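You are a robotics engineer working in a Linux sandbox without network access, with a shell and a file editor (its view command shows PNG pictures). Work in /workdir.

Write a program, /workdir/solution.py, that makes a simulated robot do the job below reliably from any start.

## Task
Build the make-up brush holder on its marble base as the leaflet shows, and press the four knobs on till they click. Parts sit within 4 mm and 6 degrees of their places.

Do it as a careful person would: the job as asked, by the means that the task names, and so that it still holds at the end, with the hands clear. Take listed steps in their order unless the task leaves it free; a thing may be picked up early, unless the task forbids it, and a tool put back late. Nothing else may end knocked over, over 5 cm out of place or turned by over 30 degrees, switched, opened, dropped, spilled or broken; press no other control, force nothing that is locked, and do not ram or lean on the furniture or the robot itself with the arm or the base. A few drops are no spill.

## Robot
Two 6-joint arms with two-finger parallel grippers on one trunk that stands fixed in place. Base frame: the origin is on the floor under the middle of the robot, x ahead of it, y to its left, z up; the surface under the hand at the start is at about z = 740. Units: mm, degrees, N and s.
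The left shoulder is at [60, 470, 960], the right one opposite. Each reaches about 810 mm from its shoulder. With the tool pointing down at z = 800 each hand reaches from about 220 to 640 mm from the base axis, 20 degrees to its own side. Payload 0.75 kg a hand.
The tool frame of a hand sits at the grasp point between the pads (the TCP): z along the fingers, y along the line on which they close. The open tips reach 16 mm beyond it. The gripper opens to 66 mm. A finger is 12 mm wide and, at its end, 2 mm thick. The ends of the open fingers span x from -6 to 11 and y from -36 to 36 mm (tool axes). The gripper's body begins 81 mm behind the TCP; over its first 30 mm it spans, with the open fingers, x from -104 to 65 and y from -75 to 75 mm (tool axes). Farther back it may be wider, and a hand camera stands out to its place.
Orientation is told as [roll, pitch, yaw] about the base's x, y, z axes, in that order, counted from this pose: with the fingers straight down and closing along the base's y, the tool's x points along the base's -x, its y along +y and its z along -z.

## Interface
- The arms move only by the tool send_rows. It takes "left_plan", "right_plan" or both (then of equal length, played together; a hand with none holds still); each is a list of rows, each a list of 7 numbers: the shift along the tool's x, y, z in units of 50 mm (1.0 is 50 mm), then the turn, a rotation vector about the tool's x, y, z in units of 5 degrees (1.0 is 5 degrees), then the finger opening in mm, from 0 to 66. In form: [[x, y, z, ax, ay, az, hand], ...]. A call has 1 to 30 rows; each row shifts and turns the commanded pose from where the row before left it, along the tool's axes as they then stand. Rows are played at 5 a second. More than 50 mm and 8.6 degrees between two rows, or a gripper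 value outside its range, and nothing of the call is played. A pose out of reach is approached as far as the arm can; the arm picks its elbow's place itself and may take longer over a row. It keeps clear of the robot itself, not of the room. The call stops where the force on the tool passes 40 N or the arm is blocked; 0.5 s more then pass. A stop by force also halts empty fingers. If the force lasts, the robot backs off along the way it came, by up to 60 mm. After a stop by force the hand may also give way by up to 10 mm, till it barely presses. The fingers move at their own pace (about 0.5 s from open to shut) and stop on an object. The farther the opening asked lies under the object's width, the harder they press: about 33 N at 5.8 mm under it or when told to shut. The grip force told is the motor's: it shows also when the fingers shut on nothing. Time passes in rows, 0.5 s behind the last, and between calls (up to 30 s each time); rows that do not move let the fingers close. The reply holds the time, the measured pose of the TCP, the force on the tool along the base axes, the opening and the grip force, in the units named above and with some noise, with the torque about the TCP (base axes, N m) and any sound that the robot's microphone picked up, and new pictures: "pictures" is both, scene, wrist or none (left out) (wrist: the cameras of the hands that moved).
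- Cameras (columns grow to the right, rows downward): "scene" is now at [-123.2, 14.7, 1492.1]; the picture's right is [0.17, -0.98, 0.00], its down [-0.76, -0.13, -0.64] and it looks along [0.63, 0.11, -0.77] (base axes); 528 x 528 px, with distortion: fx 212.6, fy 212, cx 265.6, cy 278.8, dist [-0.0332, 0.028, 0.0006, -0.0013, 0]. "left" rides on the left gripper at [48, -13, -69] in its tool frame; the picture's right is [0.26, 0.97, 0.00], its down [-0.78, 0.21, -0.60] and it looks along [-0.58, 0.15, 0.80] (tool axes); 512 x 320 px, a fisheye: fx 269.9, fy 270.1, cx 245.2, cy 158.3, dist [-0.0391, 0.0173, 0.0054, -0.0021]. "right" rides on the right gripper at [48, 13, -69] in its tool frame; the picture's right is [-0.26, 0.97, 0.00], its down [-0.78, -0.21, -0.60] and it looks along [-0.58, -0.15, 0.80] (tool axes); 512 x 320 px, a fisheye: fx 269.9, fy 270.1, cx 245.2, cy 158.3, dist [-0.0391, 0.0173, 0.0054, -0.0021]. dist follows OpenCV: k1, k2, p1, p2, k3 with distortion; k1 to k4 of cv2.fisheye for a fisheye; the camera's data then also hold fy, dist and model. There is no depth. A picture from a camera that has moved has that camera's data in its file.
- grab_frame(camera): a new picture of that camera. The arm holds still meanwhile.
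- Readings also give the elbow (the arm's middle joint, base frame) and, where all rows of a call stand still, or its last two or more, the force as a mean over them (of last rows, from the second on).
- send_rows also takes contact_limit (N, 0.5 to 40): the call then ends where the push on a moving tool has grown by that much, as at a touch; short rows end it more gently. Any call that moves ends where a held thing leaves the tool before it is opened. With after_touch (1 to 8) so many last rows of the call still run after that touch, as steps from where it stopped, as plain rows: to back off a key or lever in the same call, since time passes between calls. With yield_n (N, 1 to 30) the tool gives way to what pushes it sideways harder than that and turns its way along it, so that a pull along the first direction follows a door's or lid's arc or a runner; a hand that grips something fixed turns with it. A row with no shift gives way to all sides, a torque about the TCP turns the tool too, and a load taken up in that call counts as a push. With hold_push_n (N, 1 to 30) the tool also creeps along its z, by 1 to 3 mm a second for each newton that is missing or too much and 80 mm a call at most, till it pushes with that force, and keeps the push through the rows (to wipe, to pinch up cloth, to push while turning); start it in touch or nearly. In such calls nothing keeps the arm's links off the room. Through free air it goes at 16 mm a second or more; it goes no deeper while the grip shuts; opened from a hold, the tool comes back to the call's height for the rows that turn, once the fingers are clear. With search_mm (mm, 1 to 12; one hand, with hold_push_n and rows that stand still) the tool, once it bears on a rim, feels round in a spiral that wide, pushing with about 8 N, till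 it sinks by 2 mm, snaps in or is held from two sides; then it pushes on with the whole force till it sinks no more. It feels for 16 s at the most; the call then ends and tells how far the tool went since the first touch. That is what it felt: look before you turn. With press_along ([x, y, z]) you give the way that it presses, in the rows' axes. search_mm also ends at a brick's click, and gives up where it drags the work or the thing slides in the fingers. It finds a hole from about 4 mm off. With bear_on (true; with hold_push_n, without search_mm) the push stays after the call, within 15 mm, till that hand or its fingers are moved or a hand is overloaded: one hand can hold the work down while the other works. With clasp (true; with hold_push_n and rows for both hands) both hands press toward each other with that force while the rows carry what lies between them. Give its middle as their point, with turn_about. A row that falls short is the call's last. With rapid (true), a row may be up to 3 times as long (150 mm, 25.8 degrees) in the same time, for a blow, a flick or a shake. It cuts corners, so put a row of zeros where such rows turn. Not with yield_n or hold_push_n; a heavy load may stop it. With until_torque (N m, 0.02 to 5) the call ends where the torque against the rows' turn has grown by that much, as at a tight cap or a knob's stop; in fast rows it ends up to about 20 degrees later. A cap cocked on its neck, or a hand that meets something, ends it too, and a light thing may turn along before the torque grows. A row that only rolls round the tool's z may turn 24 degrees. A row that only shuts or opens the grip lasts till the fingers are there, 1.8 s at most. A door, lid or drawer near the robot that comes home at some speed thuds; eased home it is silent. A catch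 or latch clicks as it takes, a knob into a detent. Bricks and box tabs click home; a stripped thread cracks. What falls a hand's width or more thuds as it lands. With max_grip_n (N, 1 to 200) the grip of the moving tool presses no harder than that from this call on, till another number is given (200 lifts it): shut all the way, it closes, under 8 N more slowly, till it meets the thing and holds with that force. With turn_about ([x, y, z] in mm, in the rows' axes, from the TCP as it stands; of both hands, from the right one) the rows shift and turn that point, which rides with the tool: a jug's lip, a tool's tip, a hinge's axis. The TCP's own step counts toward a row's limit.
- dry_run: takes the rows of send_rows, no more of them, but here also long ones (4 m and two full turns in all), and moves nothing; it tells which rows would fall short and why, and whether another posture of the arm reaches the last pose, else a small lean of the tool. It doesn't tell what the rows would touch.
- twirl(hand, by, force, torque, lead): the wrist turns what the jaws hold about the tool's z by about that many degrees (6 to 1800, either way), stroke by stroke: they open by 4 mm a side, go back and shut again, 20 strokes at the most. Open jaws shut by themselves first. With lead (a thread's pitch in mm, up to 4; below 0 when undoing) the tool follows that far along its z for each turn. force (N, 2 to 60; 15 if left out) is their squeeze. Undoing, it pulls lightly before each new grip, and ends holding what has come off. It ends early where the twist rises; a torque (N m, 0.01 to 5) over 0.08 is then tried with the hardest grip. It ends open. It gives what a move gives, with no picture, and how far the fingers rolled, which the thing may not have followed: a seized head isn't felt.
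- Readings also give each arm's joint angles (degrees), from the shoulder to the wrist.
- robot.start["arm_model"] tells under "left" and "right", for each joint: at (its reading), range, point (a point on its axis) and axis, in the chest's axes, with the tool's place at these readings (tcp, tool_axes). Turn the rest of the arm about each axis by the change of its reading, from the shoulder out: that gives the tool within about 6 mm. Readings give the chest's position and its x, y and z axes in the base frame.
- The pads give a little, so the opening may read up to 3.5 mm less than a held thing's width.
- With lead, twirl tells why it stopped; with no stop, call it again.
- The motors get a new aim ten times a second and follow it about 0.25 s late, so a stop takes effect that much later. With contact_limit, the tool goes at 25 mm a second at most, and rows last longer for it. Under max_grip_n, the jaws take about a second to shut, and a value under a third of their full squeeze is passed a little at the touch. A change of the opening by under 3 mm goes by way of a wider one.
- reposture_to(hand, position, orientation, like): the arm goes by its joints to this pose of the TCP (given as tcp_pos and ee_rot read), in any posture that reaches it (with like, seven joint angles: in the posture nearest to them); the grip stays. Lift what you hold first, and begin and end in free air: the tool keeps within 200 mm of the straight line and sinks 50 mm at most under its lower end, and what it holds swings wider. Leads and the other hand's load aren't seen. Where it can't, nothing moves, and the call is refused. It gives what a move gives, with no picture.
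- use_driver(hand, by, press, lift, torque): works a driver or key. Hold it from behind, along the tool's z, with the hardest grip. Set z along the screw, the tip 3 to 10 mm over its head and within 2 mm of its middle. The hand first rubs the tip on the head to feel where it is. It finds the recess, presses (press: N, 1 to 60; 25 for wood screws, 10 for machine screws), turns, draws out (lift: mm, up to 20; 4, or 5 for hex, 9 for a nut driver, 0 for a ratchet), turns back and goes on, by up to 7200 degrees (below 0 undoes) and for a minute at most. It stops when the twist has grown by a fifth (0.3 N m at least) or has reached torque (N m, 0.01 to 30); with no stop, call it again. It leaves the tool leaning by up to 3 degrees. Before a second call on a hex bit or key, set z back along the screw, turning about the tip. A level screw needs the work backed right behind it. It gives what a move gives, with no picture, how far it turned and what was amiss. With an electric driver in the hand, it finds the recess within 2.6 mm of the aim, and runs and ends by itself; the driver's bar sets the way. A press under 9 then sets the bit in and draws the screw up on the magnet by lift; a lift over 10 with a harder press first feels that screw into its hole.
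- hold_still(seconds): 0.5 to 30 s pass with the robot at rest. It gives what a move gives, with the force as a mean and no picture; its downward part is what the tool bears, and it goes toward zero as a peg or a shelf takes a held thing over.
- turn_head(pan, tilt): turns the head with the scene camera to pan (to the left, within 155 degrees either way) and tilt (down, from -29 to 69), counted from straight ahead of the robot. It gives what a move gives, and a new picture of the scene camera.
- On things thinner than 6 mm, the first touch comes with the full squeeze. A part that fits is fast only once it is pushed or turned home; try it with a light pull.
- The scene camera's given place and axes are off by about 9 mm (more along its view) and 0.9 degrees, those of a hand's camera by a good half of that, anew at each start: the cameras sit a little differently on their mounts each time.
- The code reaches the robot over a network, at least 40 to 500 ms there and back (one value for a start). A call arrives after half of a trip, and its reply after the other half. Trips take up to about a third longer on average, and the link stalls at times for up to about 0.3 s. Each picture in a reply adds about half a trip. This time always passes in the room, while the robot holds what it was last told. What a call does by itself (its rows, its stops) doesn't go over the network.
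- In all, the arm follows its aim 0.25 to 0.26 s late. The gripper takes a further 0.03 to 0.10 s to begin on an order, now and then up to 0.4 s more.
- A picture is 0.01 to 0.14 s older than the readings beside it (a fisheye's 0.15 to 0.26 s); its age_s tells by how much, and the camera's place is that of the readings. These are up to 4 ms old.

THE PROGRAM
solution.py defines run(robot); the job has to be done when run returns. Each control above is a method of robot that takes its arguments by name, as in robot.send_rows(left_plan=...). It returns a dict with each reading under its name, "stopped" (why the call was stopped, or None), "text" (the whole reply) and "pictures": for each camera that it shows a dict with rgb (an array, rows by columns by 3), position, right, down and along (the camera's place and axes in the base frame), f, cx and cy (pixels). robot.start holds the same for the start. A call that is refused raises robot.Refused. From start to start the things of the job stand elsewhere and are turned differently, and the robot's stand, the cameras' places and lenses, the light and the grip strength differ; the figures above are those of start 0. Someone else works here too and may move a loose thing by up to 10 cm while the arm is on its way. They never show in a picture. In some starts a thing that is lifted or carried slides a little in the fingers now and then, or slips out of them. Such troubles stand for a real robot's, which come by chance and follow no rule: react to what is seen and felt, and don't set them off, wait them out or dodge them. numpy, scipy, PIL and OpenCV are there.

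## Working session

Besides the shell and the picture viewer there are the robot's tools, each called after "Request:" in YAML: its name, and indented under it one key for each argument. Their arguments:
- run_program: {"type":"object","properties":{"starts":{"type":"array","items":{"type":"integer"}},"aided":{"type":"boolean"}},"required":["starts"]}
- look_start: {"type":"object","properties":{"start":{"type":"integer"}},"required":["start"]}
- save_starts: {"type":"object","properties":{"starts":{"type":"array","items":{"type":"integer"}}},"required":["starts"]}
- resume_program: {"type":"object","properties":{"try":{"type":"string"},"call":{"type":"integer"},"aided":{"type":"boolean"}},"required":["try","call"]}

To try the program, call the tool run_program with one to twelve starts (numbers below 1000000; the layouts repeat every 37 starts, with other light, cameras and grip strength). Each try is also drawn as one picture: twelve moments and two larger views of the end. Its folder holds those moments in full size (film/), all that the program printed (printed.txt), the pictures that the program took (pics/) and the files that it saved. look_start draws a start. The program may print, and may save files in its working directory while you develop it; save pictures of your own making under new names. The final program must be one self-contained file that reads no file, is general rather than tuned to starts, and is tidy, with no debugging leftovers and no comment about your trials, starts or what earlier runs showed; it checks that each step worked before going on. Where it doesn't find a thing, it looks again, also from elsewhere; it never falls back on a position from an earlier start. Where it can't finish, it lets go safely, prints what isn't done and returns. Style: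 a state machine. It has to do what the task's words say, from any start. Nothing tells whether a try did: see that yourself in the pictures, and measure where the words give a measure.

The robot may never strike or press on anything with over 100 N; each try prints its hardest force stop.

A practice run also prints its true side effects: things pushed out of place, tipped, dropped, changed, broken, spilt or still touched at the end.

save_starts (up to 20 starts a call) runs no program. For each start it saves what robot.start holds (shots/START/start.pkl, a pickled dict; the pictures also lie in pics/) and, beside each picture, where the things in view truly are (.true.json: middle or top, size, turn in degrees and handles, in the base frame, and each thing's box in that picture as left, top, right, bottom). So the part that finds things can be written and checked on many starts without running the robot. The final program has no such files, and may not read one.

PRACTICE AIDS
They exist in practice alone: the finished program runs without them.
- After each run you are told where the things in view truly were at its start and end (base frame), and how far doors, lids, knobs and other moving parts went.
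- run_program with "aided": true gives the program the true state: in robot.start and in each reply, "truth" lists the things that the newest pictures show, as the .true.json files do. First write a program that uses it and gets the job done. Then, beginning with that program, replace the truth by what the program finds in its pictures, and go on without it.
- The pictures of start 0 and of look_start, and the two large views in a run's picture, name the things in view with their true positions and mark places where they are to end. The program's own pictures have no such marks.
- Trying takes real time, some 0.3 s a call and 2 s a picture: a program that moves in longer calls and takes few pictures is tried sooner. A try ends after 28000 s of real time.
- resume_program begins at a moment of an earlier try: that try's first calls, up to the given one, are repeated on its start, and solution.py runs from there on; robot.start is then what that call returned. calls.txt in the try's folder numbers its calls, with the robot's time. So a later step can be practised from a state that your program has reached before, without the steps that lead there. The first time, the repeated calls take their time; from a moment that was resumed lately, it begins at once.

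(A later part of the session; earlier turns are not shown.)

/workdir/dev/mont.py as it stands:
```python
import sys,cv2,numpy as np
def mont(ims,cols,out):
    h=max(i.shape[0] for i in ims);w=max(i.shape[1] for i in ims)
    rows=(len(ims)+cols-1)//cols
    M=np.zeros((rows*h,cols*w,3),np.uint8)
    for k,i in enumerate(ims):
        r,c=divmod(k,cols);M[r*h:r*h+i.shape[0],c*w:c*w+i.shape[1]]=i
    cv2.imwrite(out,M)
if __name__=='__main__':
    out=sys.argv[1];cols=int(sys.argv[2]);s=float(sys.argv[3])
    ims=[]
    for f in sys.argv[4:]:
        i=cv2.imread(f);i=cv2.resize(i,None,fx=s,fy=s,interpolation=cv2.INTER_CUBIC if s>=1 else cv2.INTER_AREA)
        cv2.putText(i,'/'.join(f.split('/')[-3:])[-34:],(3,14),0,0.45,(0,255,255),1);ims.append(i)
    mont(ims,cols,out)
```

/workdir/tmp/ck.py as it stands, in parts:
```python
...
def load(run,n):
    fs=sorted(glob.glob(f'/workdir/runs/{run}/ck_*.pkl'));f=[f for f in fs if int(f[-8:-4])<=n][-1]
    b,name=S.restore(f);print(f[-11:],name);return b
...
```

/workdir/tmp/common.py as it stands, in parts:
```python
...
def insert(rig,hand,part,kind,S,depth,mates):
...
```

Request:
run_program:
  starts: [32,34,36,130,154,69,71,73,108,151,70,72]

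```text
start 32: the program ran to its end; ended at 938 s after 566 calls; force stops 0; side effects: none; picture: runs/029_start32/film.png
truly, at the start (base frame, mm): marble base middle [381.0, 126.0, 748.0], turned -128.0 degrees; pink pane middle [479.0, 456.0, 795.0], turned 3.0 degrees; pink pane middle [481.0, 416.0, 795.0], turned 3.0 degrees; pink pane middle [483.0, 376.0, 795.0], turned 3.0 degrees; pink pane middle [485.0, 336.0, 795.0], turned 3.0 degrees; white divider middle [487.0, 297.0, 793.0], turned 3.0 degrees; teal divider middle [489.0, 257.0, 793.0], turned 3.0 degrees; grooved post middle [447.0, -37.0, 808.0], turned -97.0 degrees; grooved post middle [440.0, -92.0, 808.0], turned -97.0 degrees; grooved post middle [433.0, -148.0, 808.0], turned -97.0 degrees; grooved post middle [427.0, -204.0, 808.0], turned -97.0 degrees; top frame middle [344.0, -54.0, 764.0], turned -97.0 degrees; pearl knob middle [535.0, -180.0, 749.0], turned 109.0 degrees; pearl knob middle [425.0, -258.0, 749.0], turned 177.0 degrees; pearl knob middle [555.0, -47.0, 749.0], turned -12.0 degrees; pearl knob middle [316.0, -362.0, 749.0], turned -14.0 degrees
truly, at the end (base frame, mm): marble base middle [280.0, 114.0, 748.0], turned -110.0 degrees; pink pane middle [239.0, 130.0, 799.0], turned -110.0 degrees; pink pane middle [296.0, 156.0, 799.0], turned -21.0 degrees; pink pane middle [265.0, 73.0, 799.0], turned -20.0 degrees; pink pane middle [322.0, 100.0, 799.0], turned -110.0 degrees; white divider middle [281.0, 114.0, 793.0], turned -20.0 degrees; teal divider middle [280.0, 114.0, 793.0], turned 70.0 degrees; grooved post middle [336.0, 141.0, 801.0], turned -20.0 degrees; grooved post middle [254.0, 171.0, 801.0], turned -110.0 degrees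; grooved post middle [306.0, 58.0, 801.0], turned 70.0 degrees; grooved post middle [224.0, 88.0, 801.0], turned -110.0 degrees; top frame middle [280.0, 114.0, 844.0], turned -20.0 degrees; pearl knob middle [224.0, 88.0, 856.0], turned 169.0 degrees; pearl knob middle [306.0, 58.0, 856.0], turned -54.0 degrees; pearl knob middle [336.0, 140.0, 856.0], turned 8.0 degrees; pearl knob middle [254.0, 171.0, 856.0], turned -53.0 degrees
The holder is built.

start 34: the program ran to its end; ended at 1218 s after 819 calls; force stops 0; side effects: none; picture: runs/029_start34/film.png
truly, at the start (base frame, mm): marble base middle [525.0, 224.0, 748.0], turned 11.0 degrees; pink pane middle [375.0, 570.0, 795.0], turned 4.0 degrees; pink pane middle [378.0, 530.0, 795.0], turned 4.0 degrees; pink pane middle [381.0, 490.0, 795.0], turned 4.0 degrees; pink pane middle [384.0, 450.0, 795.0], turned 4.0 degrees; white divider middle [387.0, 411.0, 793.0], turned 4.0 degrees; teal divider middle [390.0, 371.0, 793.0], turned 4.0 degrees; grooved post middle [485.0, 69.0, 808.0], turned -90.0 degrees; grooved post middle [485.0, 13.0, 808.0], turned -90.0 degrees; grooved post middle [485.0, -43.0, 808.0], turned -90.0 degrees; grooved post middle [485.0, -99.0, 808.0], turned -90.0 degrees; top frame middle [385.0, 40.0, 764.0], turned -90.0 degrees; pearl knob middle [289.0, -153.0, 749.0], turned -130.0 degrees; pearl knob middle [563.0, -198.0, 749.0], turned -86.0 degrees; pearl knob middle [384.0, 223.0, 749.0], turned -114.0 degrees; pearl knob middle [513.0, -274.0, 749.0], turned -63.0 degrees
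truly, at the end (base frame, mm): marble base middle [265.0, 172.0, 748.0], turned -28.0 degrees; pink pane middle [227.0, 193.0, 799.0], turned -118.0 degrees; pink pane middle [286.0, 211.0, 799.0], turned -28.0 degrees; pink pane middle [245.0, 133.0, 799.0], turned -28.0 degrees; pink pane middle [304.0, 152.0, 799.0], turned -118.0 degrees; white divider middle [265.0, 172.0, 793.0], turned -27.0 degrees; teal divider middle [265.0, 172.0, 793.0], turned 62.0 degrees; grooved post middle [283.0, 113.0, 801.0], turned -28.0 degrees; grooved post middle [325.0, 191.0, 801.0], turned -118.0 degrees; grooved post middle [206.0, 154.0, 801.0], turned -118.0 degrees; grooved post middle [247.0, 232.0, 801.0], turned -118.0 degrees; top frame middle [265.0, 172.0, 844.0], turned 152.0 degrees; pearl knob middle [283.0, 113.0, 856.0], turned 47.0 degrees; pearl knob middle [247.0, 232.0, 856.0], turned -63.0 degrees; pearl knob middle [324.0, 191.0, 856.0], turned 69.0 degrees; pearl knob middle [206.0, 154.0, 856.0], turned 42.0 degrees
The holder is built.

start 36: the program ran to its end; ended at 999 s after 688 calls; force stops 0; side effects: none; picture: runs/029_start36/film.png
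truly, at the start (base frame, mm): marble base middle [514.0, 90.0, 748.0], turned -99.0 degrees; pink pane middle [530.0, 421.0, 795.0], turned -8.0 degrees; pink pane middle [525.0, 382.0, 795.0], turned -8.0 degrees; pink pane middle [519.0, 342.0, 795.0], turned -8.0 degrees; pink pane middle [513.0, 303.0, 795.0], turned -8.0 degrees; white divider middle [507.0, 263.0, 793.0], turned -8.0 degrees; teal divider middle [502.0, 224.0, 793.0], turned -8.0 degrees; grooved post middle [535.0, -81.0, 808.0], turned -90.0 degrees; grooved post middle [535.0, -137.0, 808.0], turned -90.0 degrees; grooved post middle [535.0, -193.0, 808.0], turned -90.0 degrees; grooved post middle [535.0, -249.0, 808.0], turned -90.0 degrees; top frame middle [435.0, -110.0, 764.0], turned -90.0 degrees; pearl knob middle [616.0, -99.0, 749.0], turned 19.0 degrees; pearl knob middle [266.0, -92.0, 749.0], turned 2.0 degrees; pearl knob middle [348.0, 31.0, 749.0], turned -69.0 degrees; pearl knob middle [328.0, -100.0, 749.0], turned 101.0 degrees
truly, at the end (base frame, mm): marble base middle [369.0, 44.0, 748.0], turned -98.0 degrees; pink pane middle [375.0, 87.0, 799.0], turned -9.0 degrees; pink pane middle [325.0, 51.0, 799.0], turned -98.0 degrees; pink pane middle [412.0, 38.0, 799.0], turned -97.0 degrees; pink pane middle [363.0, 0.0, 799.0], turned -8.0 degrees; white divider middle [368.0, 44.0, 793.0], turned -98.0 degrees; teal divider middle [368.0, 44.0, 793.0], turned 172.0 degrees; grooved post middle [331.0, 94.0, 801.0], turned -8.0 degrees; grooved post middle [406.0, -6.0, 801.0], turned -8.0 degrees; grooved post middle [319.0, 6.0, 801.0], turned -99.0 degrees; top frame middle [368.0, 44.0, 844.0], turned -8.0 degrees; pearl knob middle [418.0, 81.0, 856.0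], turned 31.0 degrees; pearl knob middle [319.0, 7.0, 856.0], turned 98.0 degrees; pearl knob middle [406.0, -6.0, 856.0], turned 4.0 degrees; pearl knob middle [331.0, 94.0, 856.0], turned 33.0 degrees; pane board middle [516.0, 321.0, 752.0], turned -98.0 degrees
The holder is built.

start 130: the program ran to its end; ended at 872 s after 572 calls; force stops 0; side effects: none; picture: runs/029_start130/film.png
truly, at the start (base frame, mm): marble base middle [320.0, 65.0, 748.0], turned 10.0 degrees; pink pane middle [455.0, 402.0, 795.0], turned -7.0 degrees; pink pane middle [451.0, 363.0, 795.0], turned -7.0 degrees; pink pane middle [446.0, 323.0, 795.0], turned -7.0 degrees; pink pane middle [441.0, 283.0, 795.0], turned -7.0 degrees; white divider middle [437.0, 244.0, 793.0], turned -7.0 degrees; teal divider middle [432.0, 204.0, 793.0], turned -7.0 degrees; grooved post middle [422.0, -76.0, 808.0], turned -75.0 degrees; grooved post middle [437.0, -130.0, 808.0], turned -75.0 degrees; grooved post middle [451.0, -184.0, 808.0], turned -75.0 degrees; grooved post middle [465.0, -238.0, 808.0], turned -75.0 degrees; top frame middle [333.0, -129.0, 764.0], turned -75.0 degrees; pearl knob middle [440.0, 39.0, 749.0], turned -118.0 degrees; pearl knob middle [317.0, -270.0, 758.0], turned -5.0 degrees; pearl knob middle [395.0, -47.0, 758.0], turned 177.0 degrees; pearl knob middle [517.0, -300.0, 749.0], turned 126.0 degrees
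truly, at the end (base frame, mm): marble base middle [320.0, 65.0, 748.0], turned 10.0 degrees; pink pane middle [313.0, 108.0, 799.0], turned 10.0 degrees; pink pane middle [277.0, 58.0, 799.0], turned -80.0 degrees; pink pane middle [363.0, 73.0, 799.0], turned -80.0 degrees; pink pane middle [328.0, 22.0, 799.0], turned 10.0 degrees; white divider middle [320.0, 64.0, 793.0], turned -80.0 degrees; teal divider middle [321.0, 65.0, 793.0], turned -170.0 degrees; grooved post middle [371.0, 29.0, 801.0], turned -80.0 degrees; grooved post middle [356.0, 116.0, 801.0], turned -79.0 degrees; grooved post middle [269.0, 100.0, 801.0], turned 100.0 degrees; grooved post middle [285.0, 14.0, 801.0], turned 10.0 degrees; top frame middle [320.0, 65.0, 844.0], turned 10.0 degrees; pearl knob middle [371.0, 29.0, 856.0], turned -137.0 degrees; pearl knob middle [269.0, 100.0, 856.0], turned 96.0 degrees; pearl knob middle [356.0, 116.0, 856.0], turned 97.0 degrees; pearl knob middle [285.0, 14.0, 856.0], turned -173.0 degrees
The holder is built.

start 154: the program ran to its end; ended at 1203 s after 765 calls; force stops 0; side effects: none; picture: runs/029_start154/film.png
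truly, at the start (base frame, mm): marble base middle [395.0, 82.0, 748.0], turned -111.0 degrees; pink pane middle [336.0, 413.0, 795.0], turned -1.0 degrees; pink pane middle [335.0, 373.0, 795.0], turned -1.0 degrees; pink pane middle [334.0, 333.0, 795.0], turned -1.0 degrees; pink pane middle [333.0, 293.0, 795.0], turned -1.0 degrees; white divider middle [333.0, 253.0, 793.0], turned -1.0 degrees; teal divider middle [332.0, 213.0, 793.0], turned -1.0 degrees; grooved post middle [435.0, -81.0, 808.0], turned -90.0 degrees; grooved post middle [435.0, -137.0, 808.0], turned -90.0 degrees; grooved post middle [435.0, -193.0, 808.0], turned -90.0 degrees; grooved post middle [435.0, -249.0, 808.0], turned -90.0 degrees; top frame middle [335.0, -110.0, 764.0], turned -90.0 degrees; pearl knob middle [530.0, -165.0, 749.0], turned -141.0 degrees; pearl knob middle [409.0, -28.0, 749.0], turned 76.0 degrees; pearl knob middle [263.0, 30.0, 749.0], turned -19.0 degrees; pearl knob middle [280.0, -234.0, 758.0], turned -79.0 degrees
truly, at the end (base frame, mm): marble base middle [360.0, 99.0, 748.0], turned -103.0 degrees; pink pane middle [317.0, 109.0, 799.0], turned -102.0 degrees; pink pane middle [370.0, 141.0, 799.0], turned -13.0 degrees; pink pane middle [351.0, 56.0, 799.0], turned -13.0 degrees; pink pane middle [404.0, 89.0, 799.0], turned -103.0 degrees; white divider middle [361.0, 98.0, 793.0], turned -13.0 degrees; teal divider middle [360.0, 98.0, 793.0], turned 77.0 degrees; grooved post middle [413.0, 132.0, 801.0], turned -13.0 degrees; grooved post middle [327.0, 151.0, 801.0], turned -13.0 degrees; grooved post middle [394.0, 46.0, 801.0], turned 78.0 degrees; grooved post middle [308.0, 65.0, 801.0], turned -102.0 degrees; top frame middle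 [360.0, 98.0, 844.0], turned -13.0 degrees; pearl knob middle [308.0, 65.0, 856.0], turned -118.0 degrees; pearl knob middle [394.0, 46.0, 856.0], turned 21.0 degrees; pearl knob middle [413.0, 132.0, 856.0], turned -72.0 degrees; pearl knob middle [327.0, 151.0, 856.0], turned -172.0 degrees
The holder is built.

start 69: the program ran to its end; ended at 1009 s after 583 calls; force stops 1, the hardest at 45 N; side effects: none; picture: runs/029_start69/film.png
truly, at the start (base frame, mm): marble base middle [381.0, 126.0, 748.0], turned -128.0 degrees; pink pane middle [479.0, 456.0, 795.0], turned 3.0 degrees; pink pane middle [481.0, 416.0, 795.0], turned 3.0 degrees; pink pane middle [483.0, 376.0, 795.0], turned 3.0 degrees; pink pane middle [485.0, 336.0, 795.0], turned 3.0 degrees; white divider middle [487.0, 297.0, 793.0], turned 3.0 degrees; teal divider middle [489.0, 257.0, 793.0], turned 3.0 degrees; grooved post middle [447.0, -37.0, 808.0], turned -97.0 degrees; grooved post middle [440.0, -92.0, 808.0], turned -97.0 degrees; grooved post middle [433.0, -148.0, 808.0], turned -97.0 degrees; grooved post middle [427.0, -204.0, 808.0], turned -97.0 degrees; top frame middle [344.0, -54.0, 764.0], turned -97.0 degrees; pearl knob middle [535.0, -180.0, 749.0], turned 109.0 degrees; pearl knob middle [425.0, -258.0, 749.0], turned 177.0 degrees; pearl knob middle [555.0, -47.0, 749.0], turned -12.0 degrees; pearl knob middle [316.0, -362.0, 749.0], turned -14.0 degrees
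truly, at the end (base frame, mm): marble base middle [404.0, -37.0, 748.0], turned 159.0 degrees; pink pane middle [420.0, 4.0, 799.0], turned 159.0 degrees; pink pane middle [445.0, -54.0, 799.0], turned -111.0 degrees; pink pane middle [363.0, -22.0, 799.0], turned -111.0 degrees; pink pane middle [388.0, -78.0, 799.0], turned 159.0 degrees; white divider middle [404.0, -38.0, 793.0], turned -111.0 degrees; teal divider middle [404.0, -38.0, 793.0], turned -21.0 degrees; grooved post middle [347.0, -62.0, 801.0], turned -111.0 degrees; grooved post middle [429.0, -94.0, 801.0], turned 159.0 degrees; grooved post middle [461.0, -12.0, 801.0], turned -111.0 degrees; grooved post middle [379.0, 20.0, 801.0], turned -111.0 degrees; top frame middle [404.0, -37.0, 844.0], turned -111.0 degrees; pearl knob middle [535.0, -180.0, 749.0], turned 109.0 degrees; pearl knob middle [474.0, -288.0, 749.0], turned 70.0 degrees; pearl knob middle [556.0, -43.0, 749.0], turned -12.0 degrees; pearl knob middle [403.0, -163.0, 758.0], turned 139.0 degrees
Not done (the marble base is not where it should be): knob, knob, knob, knob

start 71: the program ran to its end; ended at 1239 s after 725 calls; force stops 0; side effects: none; picture: runs/029_start71/film.png
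truly, at the start (base frame, mm): marble base middle [525.0, 224.0, 748.0], turned 11.0 degrees; pink pane middle [375.0, 570.0, 795.0], turned 4.0 degrees; pink pane middle [378.0, 530.0, 795.0], turned 4.0 degrees; pink pane middle [381.0, 490.0, 795.0], turned 4.0 degrees; pink pane middle [384.0, 450.0, 795.0], turned 4.0 degrees; white divider middle [387.0, 411.0, 793.0], turned 4.0 degrees; teal divider middle [390.0, 371.0, 793.0], turned 4.0 degrees; grooved post middle [485.0, 69.0, 808.0], turned -90.0 degrees; grooved post middle [485.0, 13.0, 808.0], turned -90.0 degrees; grooved post middle [485.0, -43.0, 808.0], turned -90.0 degrees; grooved post middle [485.0, -99.0, 808.0], turned -90.0 degrees; top frame middle [385.0, 40.0, 764.0], turned -90.0 degrees; pearl knob middle [289.0, -153.0, 749.0], turned -130.0 degrees; pearl knob middle [563.0, -198.0, 749.0], turned -86.0 degrees; pearl knob middle [384.0, 223.0, 749.0], turned -114.0 degrees; pearl knob middle [513.0, -274.0, 749.0], turned -63.0 degrees
truly, at the end (base frame, mm): marble base middle [269.0, 189.0, 748.0], turned -7.0 degrees; pink pane middle [274.0, 233.0, 799.0], turned -7.0 degrees; pink pane middle [225.0, 193.0, 799.0], turned -97.0 degrees; pink pane middle [313.0, 184.0, 799.0], turned -97.0 degrees; pink pane middle [264.0, 145.0, 799.0], turned -7.0 degrees; white divider middle [269.0, 188.0, 793.0], turned -97.0 degrees; teal divider middle [270.0, 188.0, 793.0], turned 173.0 degrees; grooved post middle [308.0, 140.0, 801.0], turned -97.0 degrees; grooved post middle [220.0, 150.0, 801.0], turned -7.0 degrees; grooved post middle [318.0, 227.0, 801.0], turned -97.0 degrees; grooved post middle [231.0, 238.0, 801.0], turned -97.0 degrees; top frame middle [269.0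, 189.0, 844.0], turned -97.0 degrees; pearl knob middle [220.0, 150.0, 856.0], turned 38.0 degrees; pearl knob middle [308.0, 139.0, 856.0], turned -52.0 degrees; pearl knob middle [318.0, 227.0, 856.0], turned 43.0 degrees; pearl knob middle [231.0, 238.0, 856.0], turned -49.0 degrees
The holder is built.

start 73: the program ran to its end; ended at 962 s after 560 calls; force stops 0; side effects: none; picture: runs/029_start73/film.png
truly, at the start (base frame, mm): marble base middle [514.0, 90.0, 748.0], turned -99.0 degrees; pink pane middle [530.0, 421.0, 795.0], turned -8.0 degrees; pink pane middle [525.0, 382.0, 795.0], turned -8.0 degrees; pink pane middle [519.0, 342.0, 795.0], turned -8.0 degrees; pink pane middle [513.0, 303.0, 795.0], turned -8.0 degrees; white divider middle [507.0, 263.0, 793.0], turned -8.0 degrees; teal divider middle [502.0, 224.0, 793.0], turned -8.0 degrees; grooved post middle [535.0, -81.0, 808.0], turned -90.0 degrees; grooved post middle [535.0, -137.0, 808.0], turned -90.0 degrees; grooved post middle [535.0, -193.0, 808.0], turned -90.0 degrees; grooved post middle [535.0, -249.0, 808.0], turned -90.0 degrees; top frame middle [435.0, -110.0, 764.0], turned -90.0 degrees; pearl knob middle [616.0, -99.0, 749.0], turned 19.0 degrees; pearl knob middle [266.0, -92.0, 749.0], turned 2.0 degrees; pearl knob middle [348.0, 31.0, 749.0], turned -69.0 degrees; pearl knob middle [328.0, -100.0, 749.0], turned 101.0 degrees
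truly, at the end (base frame, mm): marble base middle [367.0, 47.0, 748.0], turned -98.0 degrees; pink pane middle [373.0, 90.0, 799.0], turned -8.0 degrees; pink pane middle [324.0, 53.0, 799.0], turned -98.0 degrees; pink pane middle [411.0, 41.0, 799.0], turned -98.0 degrees; pink pane middle [361.0, 3.0, 799.0], turned -9.0 degrees; white divider middle [367.0, 46.0, 793.0], turned -98.0 degrees; teal divider middle [367.0, 47.0, 793.0], turned 172.0 degrees; grooved post middle [417.0, 84.0, 801.0], turned -7.0 degrees; grooved post middle [330.0, 97.0, 801.0], turned -8.0 degrees; grooved post middle [405.0, -3.0, 801.0], turned -8.0 degrees; grooved post middle [318.0, 9.0, 801.0], turned -98.0 degrees; top frame middle [367.0, 47.0, 844.0], turned -8.0 degrees; pearl knob middle [417.0, 84.0, 856.0], turned 32.0 degrees; pearl knob middle [318.0, 10.0, 856.0], turned 75.0 degrees; pearl knob middle [405.0, -3.0, 856.0], turned -18.0 degrees; pearl knob middle [330.0, 97.0, 856.0], turned 155.0 degrees
The holder is built.

start 108: the program ran to its end; ended at 587 s after 290 calls; force stops 0; side effects: none; picture: runs/029_start108/film.png
truly, at the start (base frame, mm): marble base middle [525.0, 224.0, 748.0], turned 11.0 degrees; pink pane middle [375.0, 570.0, 795.0], turned 4.0 degrees; pink pane middle [378.0, 530.0, 795.0], turned 4.0 degrees; pink pane middle [381.0, 490.0, 795.0], turned 4.0 degrees; pink pane middle [384.0, 450.0, 795.0], turned 4.0 degrees; white divider middle [387.0, 411.0, 793.0], turned 4.0 degrees; teal divider middle [390.0, 371.0, 793.0], turned 4.0 degrees; grooved post middle [485.0, 69.0, 808.0], turned -90.0 degrees; grooved post middle [485.0, 13.0, 808.0], turned -90.0 degrees; grooved post middle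 [485.0, -43.0, 808.0], turned -90.0 degrees; grooved post middle [485.0, -99.0, 808.0], turned -90.0 degrees; top frame middle [385.0, 40.0, 764.0], turned -90.0 degrees; pearl knob middle [289.0, -153.0, 749.0], turned -130.0 degrees; pearl knob middle [563.0, -198.0, 749.0], turned -86.0 degrees; pearl knob middle [384.0, 223.0, 749.0], turned -114.0 degrees; pearl knob middle [513.0, -274.0, 749.0], turned -63.0 degrees
truly, at the end (base frame, mm): marble base middle [255.0, 145.0, 748.0], turned -21.0 degrees; pink pane middle [375.0, 570.0, 795.0], turned 4.0 degrees; pink pane middle [378.0, 530.0, 795.0], turned 4.0 degrees; pink pane middle [381.0, 490.0, 795.0], turned 4.0 degrees; pink pane middle [384.0, 450.0, 795.0], turned 4.0 degrees; white divider middle [255.0, 143.0, 793.0], turned -21.0 degrees; teal divider middle [255.0, 144.0, 793.0], turned 69.0 degrees; grooved post middle [280.0, 88.0, 801.0], turned -111.0 degrees; grooved post middle [312.0, 170.0, 801.0], turned -111.0 degrees; grooved post middle [230.0, 202.0, 801.0], turned -21.0 degrees; grooved post middle [485.0, -99.0, 808.0], turned -90.0 degrees; top frame middle [385.0, 40.0, 764.0], turned -90.0 degrees; pearl knob middle [289.0, -153.0, 749.0], turned -130.0 degrees; pearl knob middle [563.0, -198.0, 749.0], turned -86.0 degrees; pearl knob middle [518.0, 371.0, 749.0], turned -154.0 degrees; pearl knob middle [513.0, -274.0, 749.0], turned -63.0 degrees
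Not done (the post or its seat is out of reach): post, pink pane, pink pane, pink pane, pink pane, top frame, knob, knob, knob, knob

start 151: the program ran to its end; ended at 263 s after 159 calls; force stops 1, the hardest at 40 N; side effects: none; picture: runs/029_start151/film.png
truly, at the start (base frame, mm): marble base middle [436.0, 72.0, 748.0], turned -49.0 degrees; pink pane middle [431.0, 402.0, 795.0], turned 2.0 degrees; pink pane middle [432.0, 362.0, 795.0], turned 2.0 degrees; pink pane middle [434.0, 322.0, 795.0], turned 2.0 degrees; pink pane middle [435.0, 282.0, 795.0], turned 2.0 degrees; white divider middle [437.0, 242.0, 793.0], turned 2.0 degrees; teal divider middle [438.0, 202.0, 793.0], turned 2.0 degrees; grooved post middle [535.0, -81.0, 808.0], turned -90.0 degrees; grooved post middle [535.0, -137.0, 808.0], turned -90.0 degrees; grooved post middle [535.0, -193.0, 808.0], turned -90.0 degrees; grooved post middle [535.0, -249.0, 808.0], turned -90.0 degrees; top frame middle [435.0, -110.0, 764.0], turned -90.0 degrees; pearl knob middle [294.0, 110.0, 749.0], turned 92.0 degrees; pearl knob middle [447.0, -299.0, 749.0], turned -44.0 degrees; pearl knob middle [650.0, -65.0, 749.0], turned 28.0 degrees; pearl knob middle [573.0, -41.0, 749.0], turned 112.0 degrees
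truly, at the end (base frame, mm): marble base middle [388.0, 47.0, 748.0], turned -6.0 degrees; pink pane middle [431.0, 402.0, 795.0], turned 2.0 degrees; pink pane middle [432.0, 362.0, 795.0], turned 2.0 degrees; pink pane middle [434.0, 322.0, 795.0], turned 2.0 degrees; pink pane middle [435.0, 282.0, 795.0], turned 2.0 degrees; white divider middle [342.0, 58.0, 758.0], turned -105.0 degrees; teal divider middle [438.0, 202.0, 793.0], turned 2.0 degrees; grooved post middle [535.0, -81.0, 808.0], turned -90.0 degrees; grooved post middle [535.0, -137.0, 808.0], turned -90.0 degrees; grooved post middle [535.0, -193.0, 808.0], turned -90.0 degrees; grooved post middle [535.0, -249.0, 808.0], turned -90.0 degrees; top frame middle [435.0, -110.0, 764.0], turned -90.0 degrees; pearl knob middle [264.0, 131.0, 749.0], turned -122.0 degrees; pearl knob middle [447.0, -299.0, 749.0], turned -44.0 degrees; pearl knob middle [650.0, -65.0, 749.0], turned 28.0 degrees; pearl knob middle [573.0, -41.0, 749.0], turned 112.0 degrees
Not done (the white divider or its seat is out of reach): white divider, teal divider, post, post, post, post, pink pane, pink pane, pink pane, pink pane, top frame, knob, knob, knob, knob

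start 70: the program ran to its end; ended at 898 s after 584 calls; force stops 0; side effects: none; picture: runs/029_start70/film.png
truly, at the start (base frame, mm): marble base middle [390.0, 122.0, 748.0], turned 153.0 degrees; pink pane middle [478.0, 462.0, 795.0], turned 22.0 degrees; pink pane middle [493.0, 425.0, 795.0], turned 22.0 degrees; pink pane middle [508.0, 388.0, 795.0], turned 22.0 degrees; pink pane middle [523.0, 351.0, 795.0], turned 22.0 degrees; white divider middle [538.0, 314.0, 793.0], turned 22.0 degrees; teal divider middle [554.0, 277.0, 793.0], turned 22.0 degrees; grooved post middle [585.0, -31.0, 808.0], turned -90.0 degrees; grooved post middle [585.0, -87.0, 808.0], turned -90.0 degrees; grooved post middle [585.0, -143.0, 808.0], turned -90.0 degrees; grooved post middle [585.0, -199.0, 808.0], turned -90.0 degrees; top frame middle [485.0, -60.0, 764.0], turned -90.0 degrees; pearl knob middle [353.0, -20.0, 749.0], turned -120.0 degrees; pearl knob middle [442.0, -151.0, 758.0], turned -53.0 degrees; pearl knob middle [531.0, -324.0, 749.0], turned -27.0 degrees; pearl knob middle [347.0, -189.0, 749.0], turned 8.0 degrees
truly, at the end (base frame, mm): marble base middle [367.0, 99.0, 748.0], turned 155.0 degrees; pink pane middle [327.0, 118.0, 799.0], turned -115.0 degrees; pink pane middle [386.0, 139.0, 799.0], turned -25.0 degrees; pink pane middle [348.0, 59.0, 799.0], turned 154.0 degrees; pink pane middle [407.0, 81.0, 799.0], turned -115.0 degrees; white divider middle [367.0, 99.0, 793.0], turned -25.0 degrees; teal divider middle [367.0, 99.0, 793.0], turned 65.0 degrees; grooved post middle [426.0, 120.0, 801.0], turned -25.0 degrees; grooved post middle [346.0, 158.0, 801.0], turned -25.0 degrees; grooved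 post middle [388.0, 41.0, 801.0], turned -26.0 degrees; grooved post middle [308.0, 78.0, 801.0], turned -25.0 degrees; top frame middle [366.0, 99.0, 844.0], turned -115.0 degrees; pearl knob middle [388.0, 41.0, 856.0], turned -76.0 degrees; pearl knob middle [426.0, 120.0, 856.0], turned 23.0 degrees; pearl knob middle [346.0, 158.0, 856.0], turned -42.0 degrees; pearl knob middle [308.0, 78.0, 856.0], turned -46.0 degrees
The holder is built.

start 72: the program ran to its end; ended at 810 s after 529 calls; force stops 0; side effects: none; picture: runs/029_start72/film.png
truly, at the start (base frame, mm): marble base middle [351.0, 83.0, 748.0], turned -99.0 degrees; pink pane middle [391.0, 411.0, 795.0], turned 19.0 degrees; pink pane middle [404.0, 374.0, 795.0], turned 19.0 degrees; pink pane middle [417.0, 336.0, 795.0], turned 19.0 degrees; pink pane middle [430.0, 298.0, 795.0], turned 19.0 degrees; white divider middle [443.0, 261.0, 793.0], turned 19.0 degrees; teal divider middle [456.0, 223.0, 793.0], turned 19.0 degrees; grooved post middle [535.0, -81.0, 808.0], turned -90.0 degrees; grooved post middle [535.0, -137.0, 808.0], turned -90.0 degrees; grooved post middle [535.0, -193.0, 808.0], turned -90.0 degrees; grooved post middle [535.0, -249.0, 808.0], turned -90.0 degrees; top frame middle [435.0, -110.0, 764.0], turned -90.0 degrees; pearl knob middle [606.0, -39.0, 749.0], turned 90.0 degrees; pearl knob middle [384.0, -347.0, 749.0], turned 109.0 degrees; pearl knob middle [353.0, -56.0, 749.0], turned -5.0 degrees; post board middle [463.0, -165.0, 751.0], turned -90.0 degrees
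truly, at the end (base frame, mm): marble base middle [351.0, 65.0, 748.0], turned -94.0 degrees; pink pane middle [355.0, 109.0, 799.0], turned -4.0 degrees; pink pane middle [308.0, 69.0, 799.0], turned -94.0 degrees; pink pane middle [396.0, 62.0, 799.0], turned -94.0 degrees; pink pane middle [348.0, 21.0, 799.0], turned -5.0 degrees; white divider middle [351.0, 66.0, 793.0], turned -4.0 degrees; teal divider middle [351.0, 66.0, 793.0], turned 86.0 degrees; grooved post middle [399.0, 106.0, 801.0], turned -4.0 degrees; grooved post middle [311.0, 112.0, 801.0], turned -5.0 degrees; grooved post middle [392.0, 18.0, 801.0], turned -5.0 degrees; grooved post middle [304.0, 25.0, 801.0], turned -94.0 degrees; top frame middle [351.0, 65.0, 844.0], turned -94.0 degrees; pearl knob middle [311.0, 112.0, 856.0], turned -9.0 degrees; pearl knob middle [399.0, 106.0, 856.0], turned 116.0 degrees; pearl knob middle [304.0, 25.0, 856.0], turned 115.0 degrees; pearl knob middle [392.0, 18.0, 856.0], turned 4.0 degrees
The holder is built.
```

```bash
cd /workdir && cp -r src /tmp/src_029 && python tmp/s.py 029 | cut -c1-330; echo ---- ; grep -v "^ *v[0-9]" runs/029_start151/log.txt | cut -c1-210 | head -90
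```

```text
029_start32 slide W1 T1 P1 P1 P1 P1 p1 p1 p1 p1 HEARD None STOP stopped in row 8 (right hand): the held thin@374 <right arm was stopped: stopped in row 8 (rig>@374 search hunt F1 K1 K1 <knob may lie on its side>@482 study:90 K1 HEARD pop STOP None@514 K1 END 938s
029_start34 mv slide slide W1 T1 P1 P1 P1 P4 p1 p1 p1 p1 F1 K1 <knob may lie on its side>@537 study:90 K1 K1 <a part was not found>@648+ study:0 K1 END 1218s
029_start36 mv slide W4 T1 P2 P1 P5 P1 p2 p1 p1 p1 F1 K1 K1 K1 K1 END 999s
029_start69 slide W1 T1 P1 P1 P1 P1 p1 p1 p1 p1 F1 < knob is not where it should be>@391 K1 <knob may lie on its side>@428 study:90 mv HEARD pop STOP None@494 HEARD pop STOP None@496 HEARD pop STOP None@500 HEARD pop STOP None@511 HEARD pop STOP stopped in row 17 (right hand): the force on @524 <right arm was stopped: stopped in
029_start70 slide W1 T1 P1 P1 P1 P1 p1 p5 p1 p1 F1 < knob is not where it should be>@454 K1 K1 K1 K2 END 898s
029_start71 < knob is not where it should be>@31 mv slide W1 T1 P1 P1 P1 P4 p3 p1 p1 p1 F1 <knob or its seat is out of reach>@498+ <knob may lie on its side>@507 study:0 mv K1 <knob may lie on its side>@570 study:90 K1 K1 <a part was not found>@680 K1 END 1239s
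029_start72 W1 T1 P1 P1 P1 slide P1 p1 p1 p1 p1 F1 K1 K1 K2 K1 END 810s
029_start73 mv slide W1 T1 P2 P1 P1 P1 p3 p1 p1 p1 F1 K1 K1 K1 K1 END 961s
029_start108 mv slide slide W1 T1 P1 P1 P1 <post or its seat is out of reach>@260 search <post or its seat is out of reach>@272 search <post or its seat is out of reach>@279 search <post or its seat is out of reach>@286 END 587s
029_start130 W1 T1 P1 P1 P2 P1 p2 p2 p1 p1 F1 K1 K1 < knob is not where it should be>@487+ K1 <knob may lie on its side>@532 study:0 K1 END 872s
029_start151 slide slide mv < white divider is not where it should be>@94 HEARD None STOP stopped in row 20 (left hand): the force on @100 <left arm was stopped: stopped in row 20 (lef>@100 W2 < white divider is not where it should be>@120 search hunt <white divider or its seat is out of reach>@135 search <white divider or its s
029_start154 < knob is not where it should be>@31 slide mv W1 T1 P1 P1 P1 P2 p1 p1 p14 p1 F1 K1 K1 K1 K1 END 1203s
----
[0 0s] == wake
[2 3s] == survey
[10 11s] calibrate left True [ 0.1 -0.9  6.8] [0.92, 0.92, 0.91, 0.91, 0.9]
   locate v0 marble base False
   locate v0 board False
   locate v0 rack True l:0.48/37 [438.6 200.9 740. ] 3
[11 12s] note_knobs [294. 109.]
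   locate v1 marble base True l:0.87/45 [432.3  72.8 757. ] 131
   locate v1 board False
[14 16s] note_knobs [291. 110.]
[24 27s] calibrate right True [-1.   0.8 -2. ] [0.96, 0.96, 0.95, 0.95, 0.95]
   locate v2 board False r!0.00/26 r!0.31/29
[25 29s] note_knobs [291. 110.] [ 440. -299.]
   locate v3 board True r:0.68/82 [ 531.9 -165.4  740. ] 0
[28 32s] note_knobs [291. 110.] [ 440. -299.]
[31 35s] note_knobs [290. 109.] [ 440. -299.] [644. -66.] [568. -40.]
[31 35s] == place_base
   locate v7 marble base True l:0.86/63 [396.4  58.7 757. ] 159
[48 59s] note_knobs [291. 110.] [ 440. -299.] [644. -65.] [568. -40.]
[48 59s] slide_base left goal [380.  50.] 159
[48 59s] == survey
[48 59s] == place_base
   locate v10 marble base True l:0.89/66 [385.2  47.8 757. ] 174
[62 77s] note_knobs [291. 110.] [ 440. -299.] [643. -65.] [568. -40.]
[62 77s] slide_base left goal [370.  40.] 173
[62 77s] == survey
[62 77s] == place_base
[62 77s] pick knob left [291.  109.7 740. ] lean 0 tilt 15
[80 111s] restage knob [262.7 135.3 740. ] 0
[80 111s] == survey
[80 111s] == place_base
[80 111s] == fetch
[80 111s] pick white divider left [435.  240.4 753.1] lean 2 tilt 0
[91 131s] == carry
[94 136s] TROUBLE Gone('the white divider is not where it should be')
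[94 136s] == recover
[94 136s] == carry_on
[94 136s] == change_view
[96 139s] == carry
[99 141s] look [-38.7  -0.1  30.9   1.9  45.7  -0.9] [0.6 0.7 0.8]
[99 141s] == seat white divider 0
[100 146s] HEARD None STOP stopped in row 20 (left hand): the force on the tool passed its limit at 40 N (the readings are from after the stop); the commanded pose is now the measured one
[100 146s] TROUBLE Trouble('the left arm was stopped: stopped in row 20 (left hand): the force on the tool passed its limit at 40 N (the readings are from after the stop); the commanded pose is now the measured
[100 146s] == recover
[100 146s] == carry_on
[100 146s] == change_view
[102 149s] == carry
[103 150s] look [-31.5  13.8  -3.7  -9.1  -0.1   4.2] [0.5 0.2 0.3]
[103 150s] == seat white divider 1
[104 151s] press [-26.7  15.2  22.2  -8.4  -0.3   3.9]
[109 156s] hover [ 3.6  2.9 10.1  8.3 -4.1 -0.2]
[110 158s] press [ 2.4  0.6  3.4  7.8 -3.9 -0.3]
[111 159s] press [ 1.8 -2.7  0.4  8.  -3.5 -0.7]
[112 163s] press [-3.9  3.1 -3.6 -0.1 -0.2  0.6]
[113 164s] press [-0.3  1.1 -2.6 -0.2 -0.3  0.5]
[114 165s] look [-0.3  1.2 -2.2 -0.2 -0.3  0.4] [0.4 0.2 0.3]
[114 165s] == release white divider 2
[115 169s] press [-0.2  0.1 -2.  15.6 -0.2  0.3]
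[118 173s] == check
[120 175s] TROUBLE Gone('the white divider is not where it should be')
[120 175s] == recover
[123 180s] == search
[135 208s] find white divider True [410.1 221.2 752. ] [0.99, 0.03, 0.11]
[135 208s] == survey
[135 208s] == place_base
[135 208s] == fetch
[135 208s] TROUBLE Trouble('the white divider or its seat is out of reach')
[135 208s] == recover
[135 208s] == search
[145 234s] == survey
[145 234s] == place_base
[145 234s] == fetch
[145 234s] TROUBLE Trouble('the white divider or its seat is out of reach')
[145 234s] == recover
[145 234s] == search
[155 257s] == survey
[155 257s] == place_base
[155 257s] == fetch
[155 257s] TROUBLE Trouble('the white divider or its seat is out of reach')
[155 257s] == give_up
[155 257s] == finish
[159 263s] END cpu 22
```

```bash
cd /workdir && sed -n '/pick white/,/== search/p' runs/029_start151/log.txt | cut -c1-250 | grep "v[0-9]"; python - <<'E'
import sys;sys.path.insert(0,'dev')
from mont import mont
import cv2
mont([cv2.resize(cv2.imread(f'runs/029_start151/v{n:03d}.jpg'),None,fx=.62,fy=.62,interpolation=cv2.INTER_AREA) for n in range(14,23)],3,'tmp/m.png')
import pickle
L=pickle.load(open('runs/029_start151/log.pkl','rb'))
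for e in L:
    if 84<=e['n']<=104:r=e['reply'];print(e['n'],[(k[0],len(v)) for k,v in e['args'].items() if 'plan' in k],e['pose']['left'][:3,3].round(1),r['left_width'],r['left_gripper_force'],r['left_ft_force'])
E
```

```text
       v13 white  l:0.67/19; white  l:0.68/21;
       v15 marbl  r:0.82/44 l:0.84/40; white ABSENT l!0.14/13 r!0.10/12 l!0.14/13 r!0.10/12 l!0.32/4 r!0.13/12;
       v17 marbl  r:0.79/39 l:0.85/38; white #9 l:0.24/10 r!0.17/12 l!0.25/10 r!0.13/12 l!0.27/8 r!0.28/14;
       v19 marbl  r:0.93/50 l:0.87/42; white  l:0.49/8 r:0.58/14;
       v21 marbl  r:0.92/43 l:0.92/30; white  l:0.52/8 r:0.60/15;
       v23 marbl  r:0.64/43 l:0.78/25; white ABSENT r!0.16/18 l!0.22/10 r!0.16/18 l!0.25/10 r!0.17/18 l!0.17/14;
84 [('l', 1)] [419.5 243.9 889.6] 35.7 0.2 [-0.2, -0.9, 4.2]
85 [('l', 3)] [420.7 242.9 857.8] 21.7 0.0 [2.2, -0.4, 4.0]
86 [('l', 1)] [420.6 242.9 857.6] 21.7 0.0 [0.8, -0.2, 3.1]
87 [('l', 5)] [420.6 241.9 829.2] 21.7 0.0 [1.1, -0.3, 3.7]
88 [('l', 3)] [420.2 242.  827.2] 1.9 21.0 [3.7, -2.1, 3.9]
89 [('l', 7)] [421.3 241.7 872.7] 1.9 21.4 [0.8, -1.8, -6.7]
91 [('r', 13)] [422.1 241.2 874.4] 1.9 21.1 [1.7, -0.5, -5.7]
93 [('l', 19)] [394.4  60.1 863.4] 2.7 21.4 [0.5, -0.5, 21.3]
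94 [('r', 1), ('l', 1)] [391.   56.1 863.2] 2.3 20.9 [2.9, -3.8, 22.2]
96 [('r', 3)] [391.3  56.1 863.4] 2.3 21.2 [3.4, -3.9, 22.3]
98 [('l', 2)] [384.3  49.3 858.6] 2.3 21.4 [-3.6, 0.9, 27.0]
99 [('r', 1), ('l', 1)] [384.   49.4 858.5] 2.3 20.9 [-4.5, 2.6, 26.7]
100 [('l', 20)] [420.2 103.5 827.3] 2.3 21.1 [5.3, -0.2, -2.1]
102 [('r', 8)] [416.8  99.9 827.7] 1.9 21.0 [4.8, -2.5, -2.9]
103 [('r', 1), ('l', 1)] [416.8  99.9 827.7] 1.9 21.3 [5.3, -1.8, -2.1]
104 [('l', 4)] [417.3  94.6 854.2] 1.9 21.0 [0.7, -1.0, -6.6]
```

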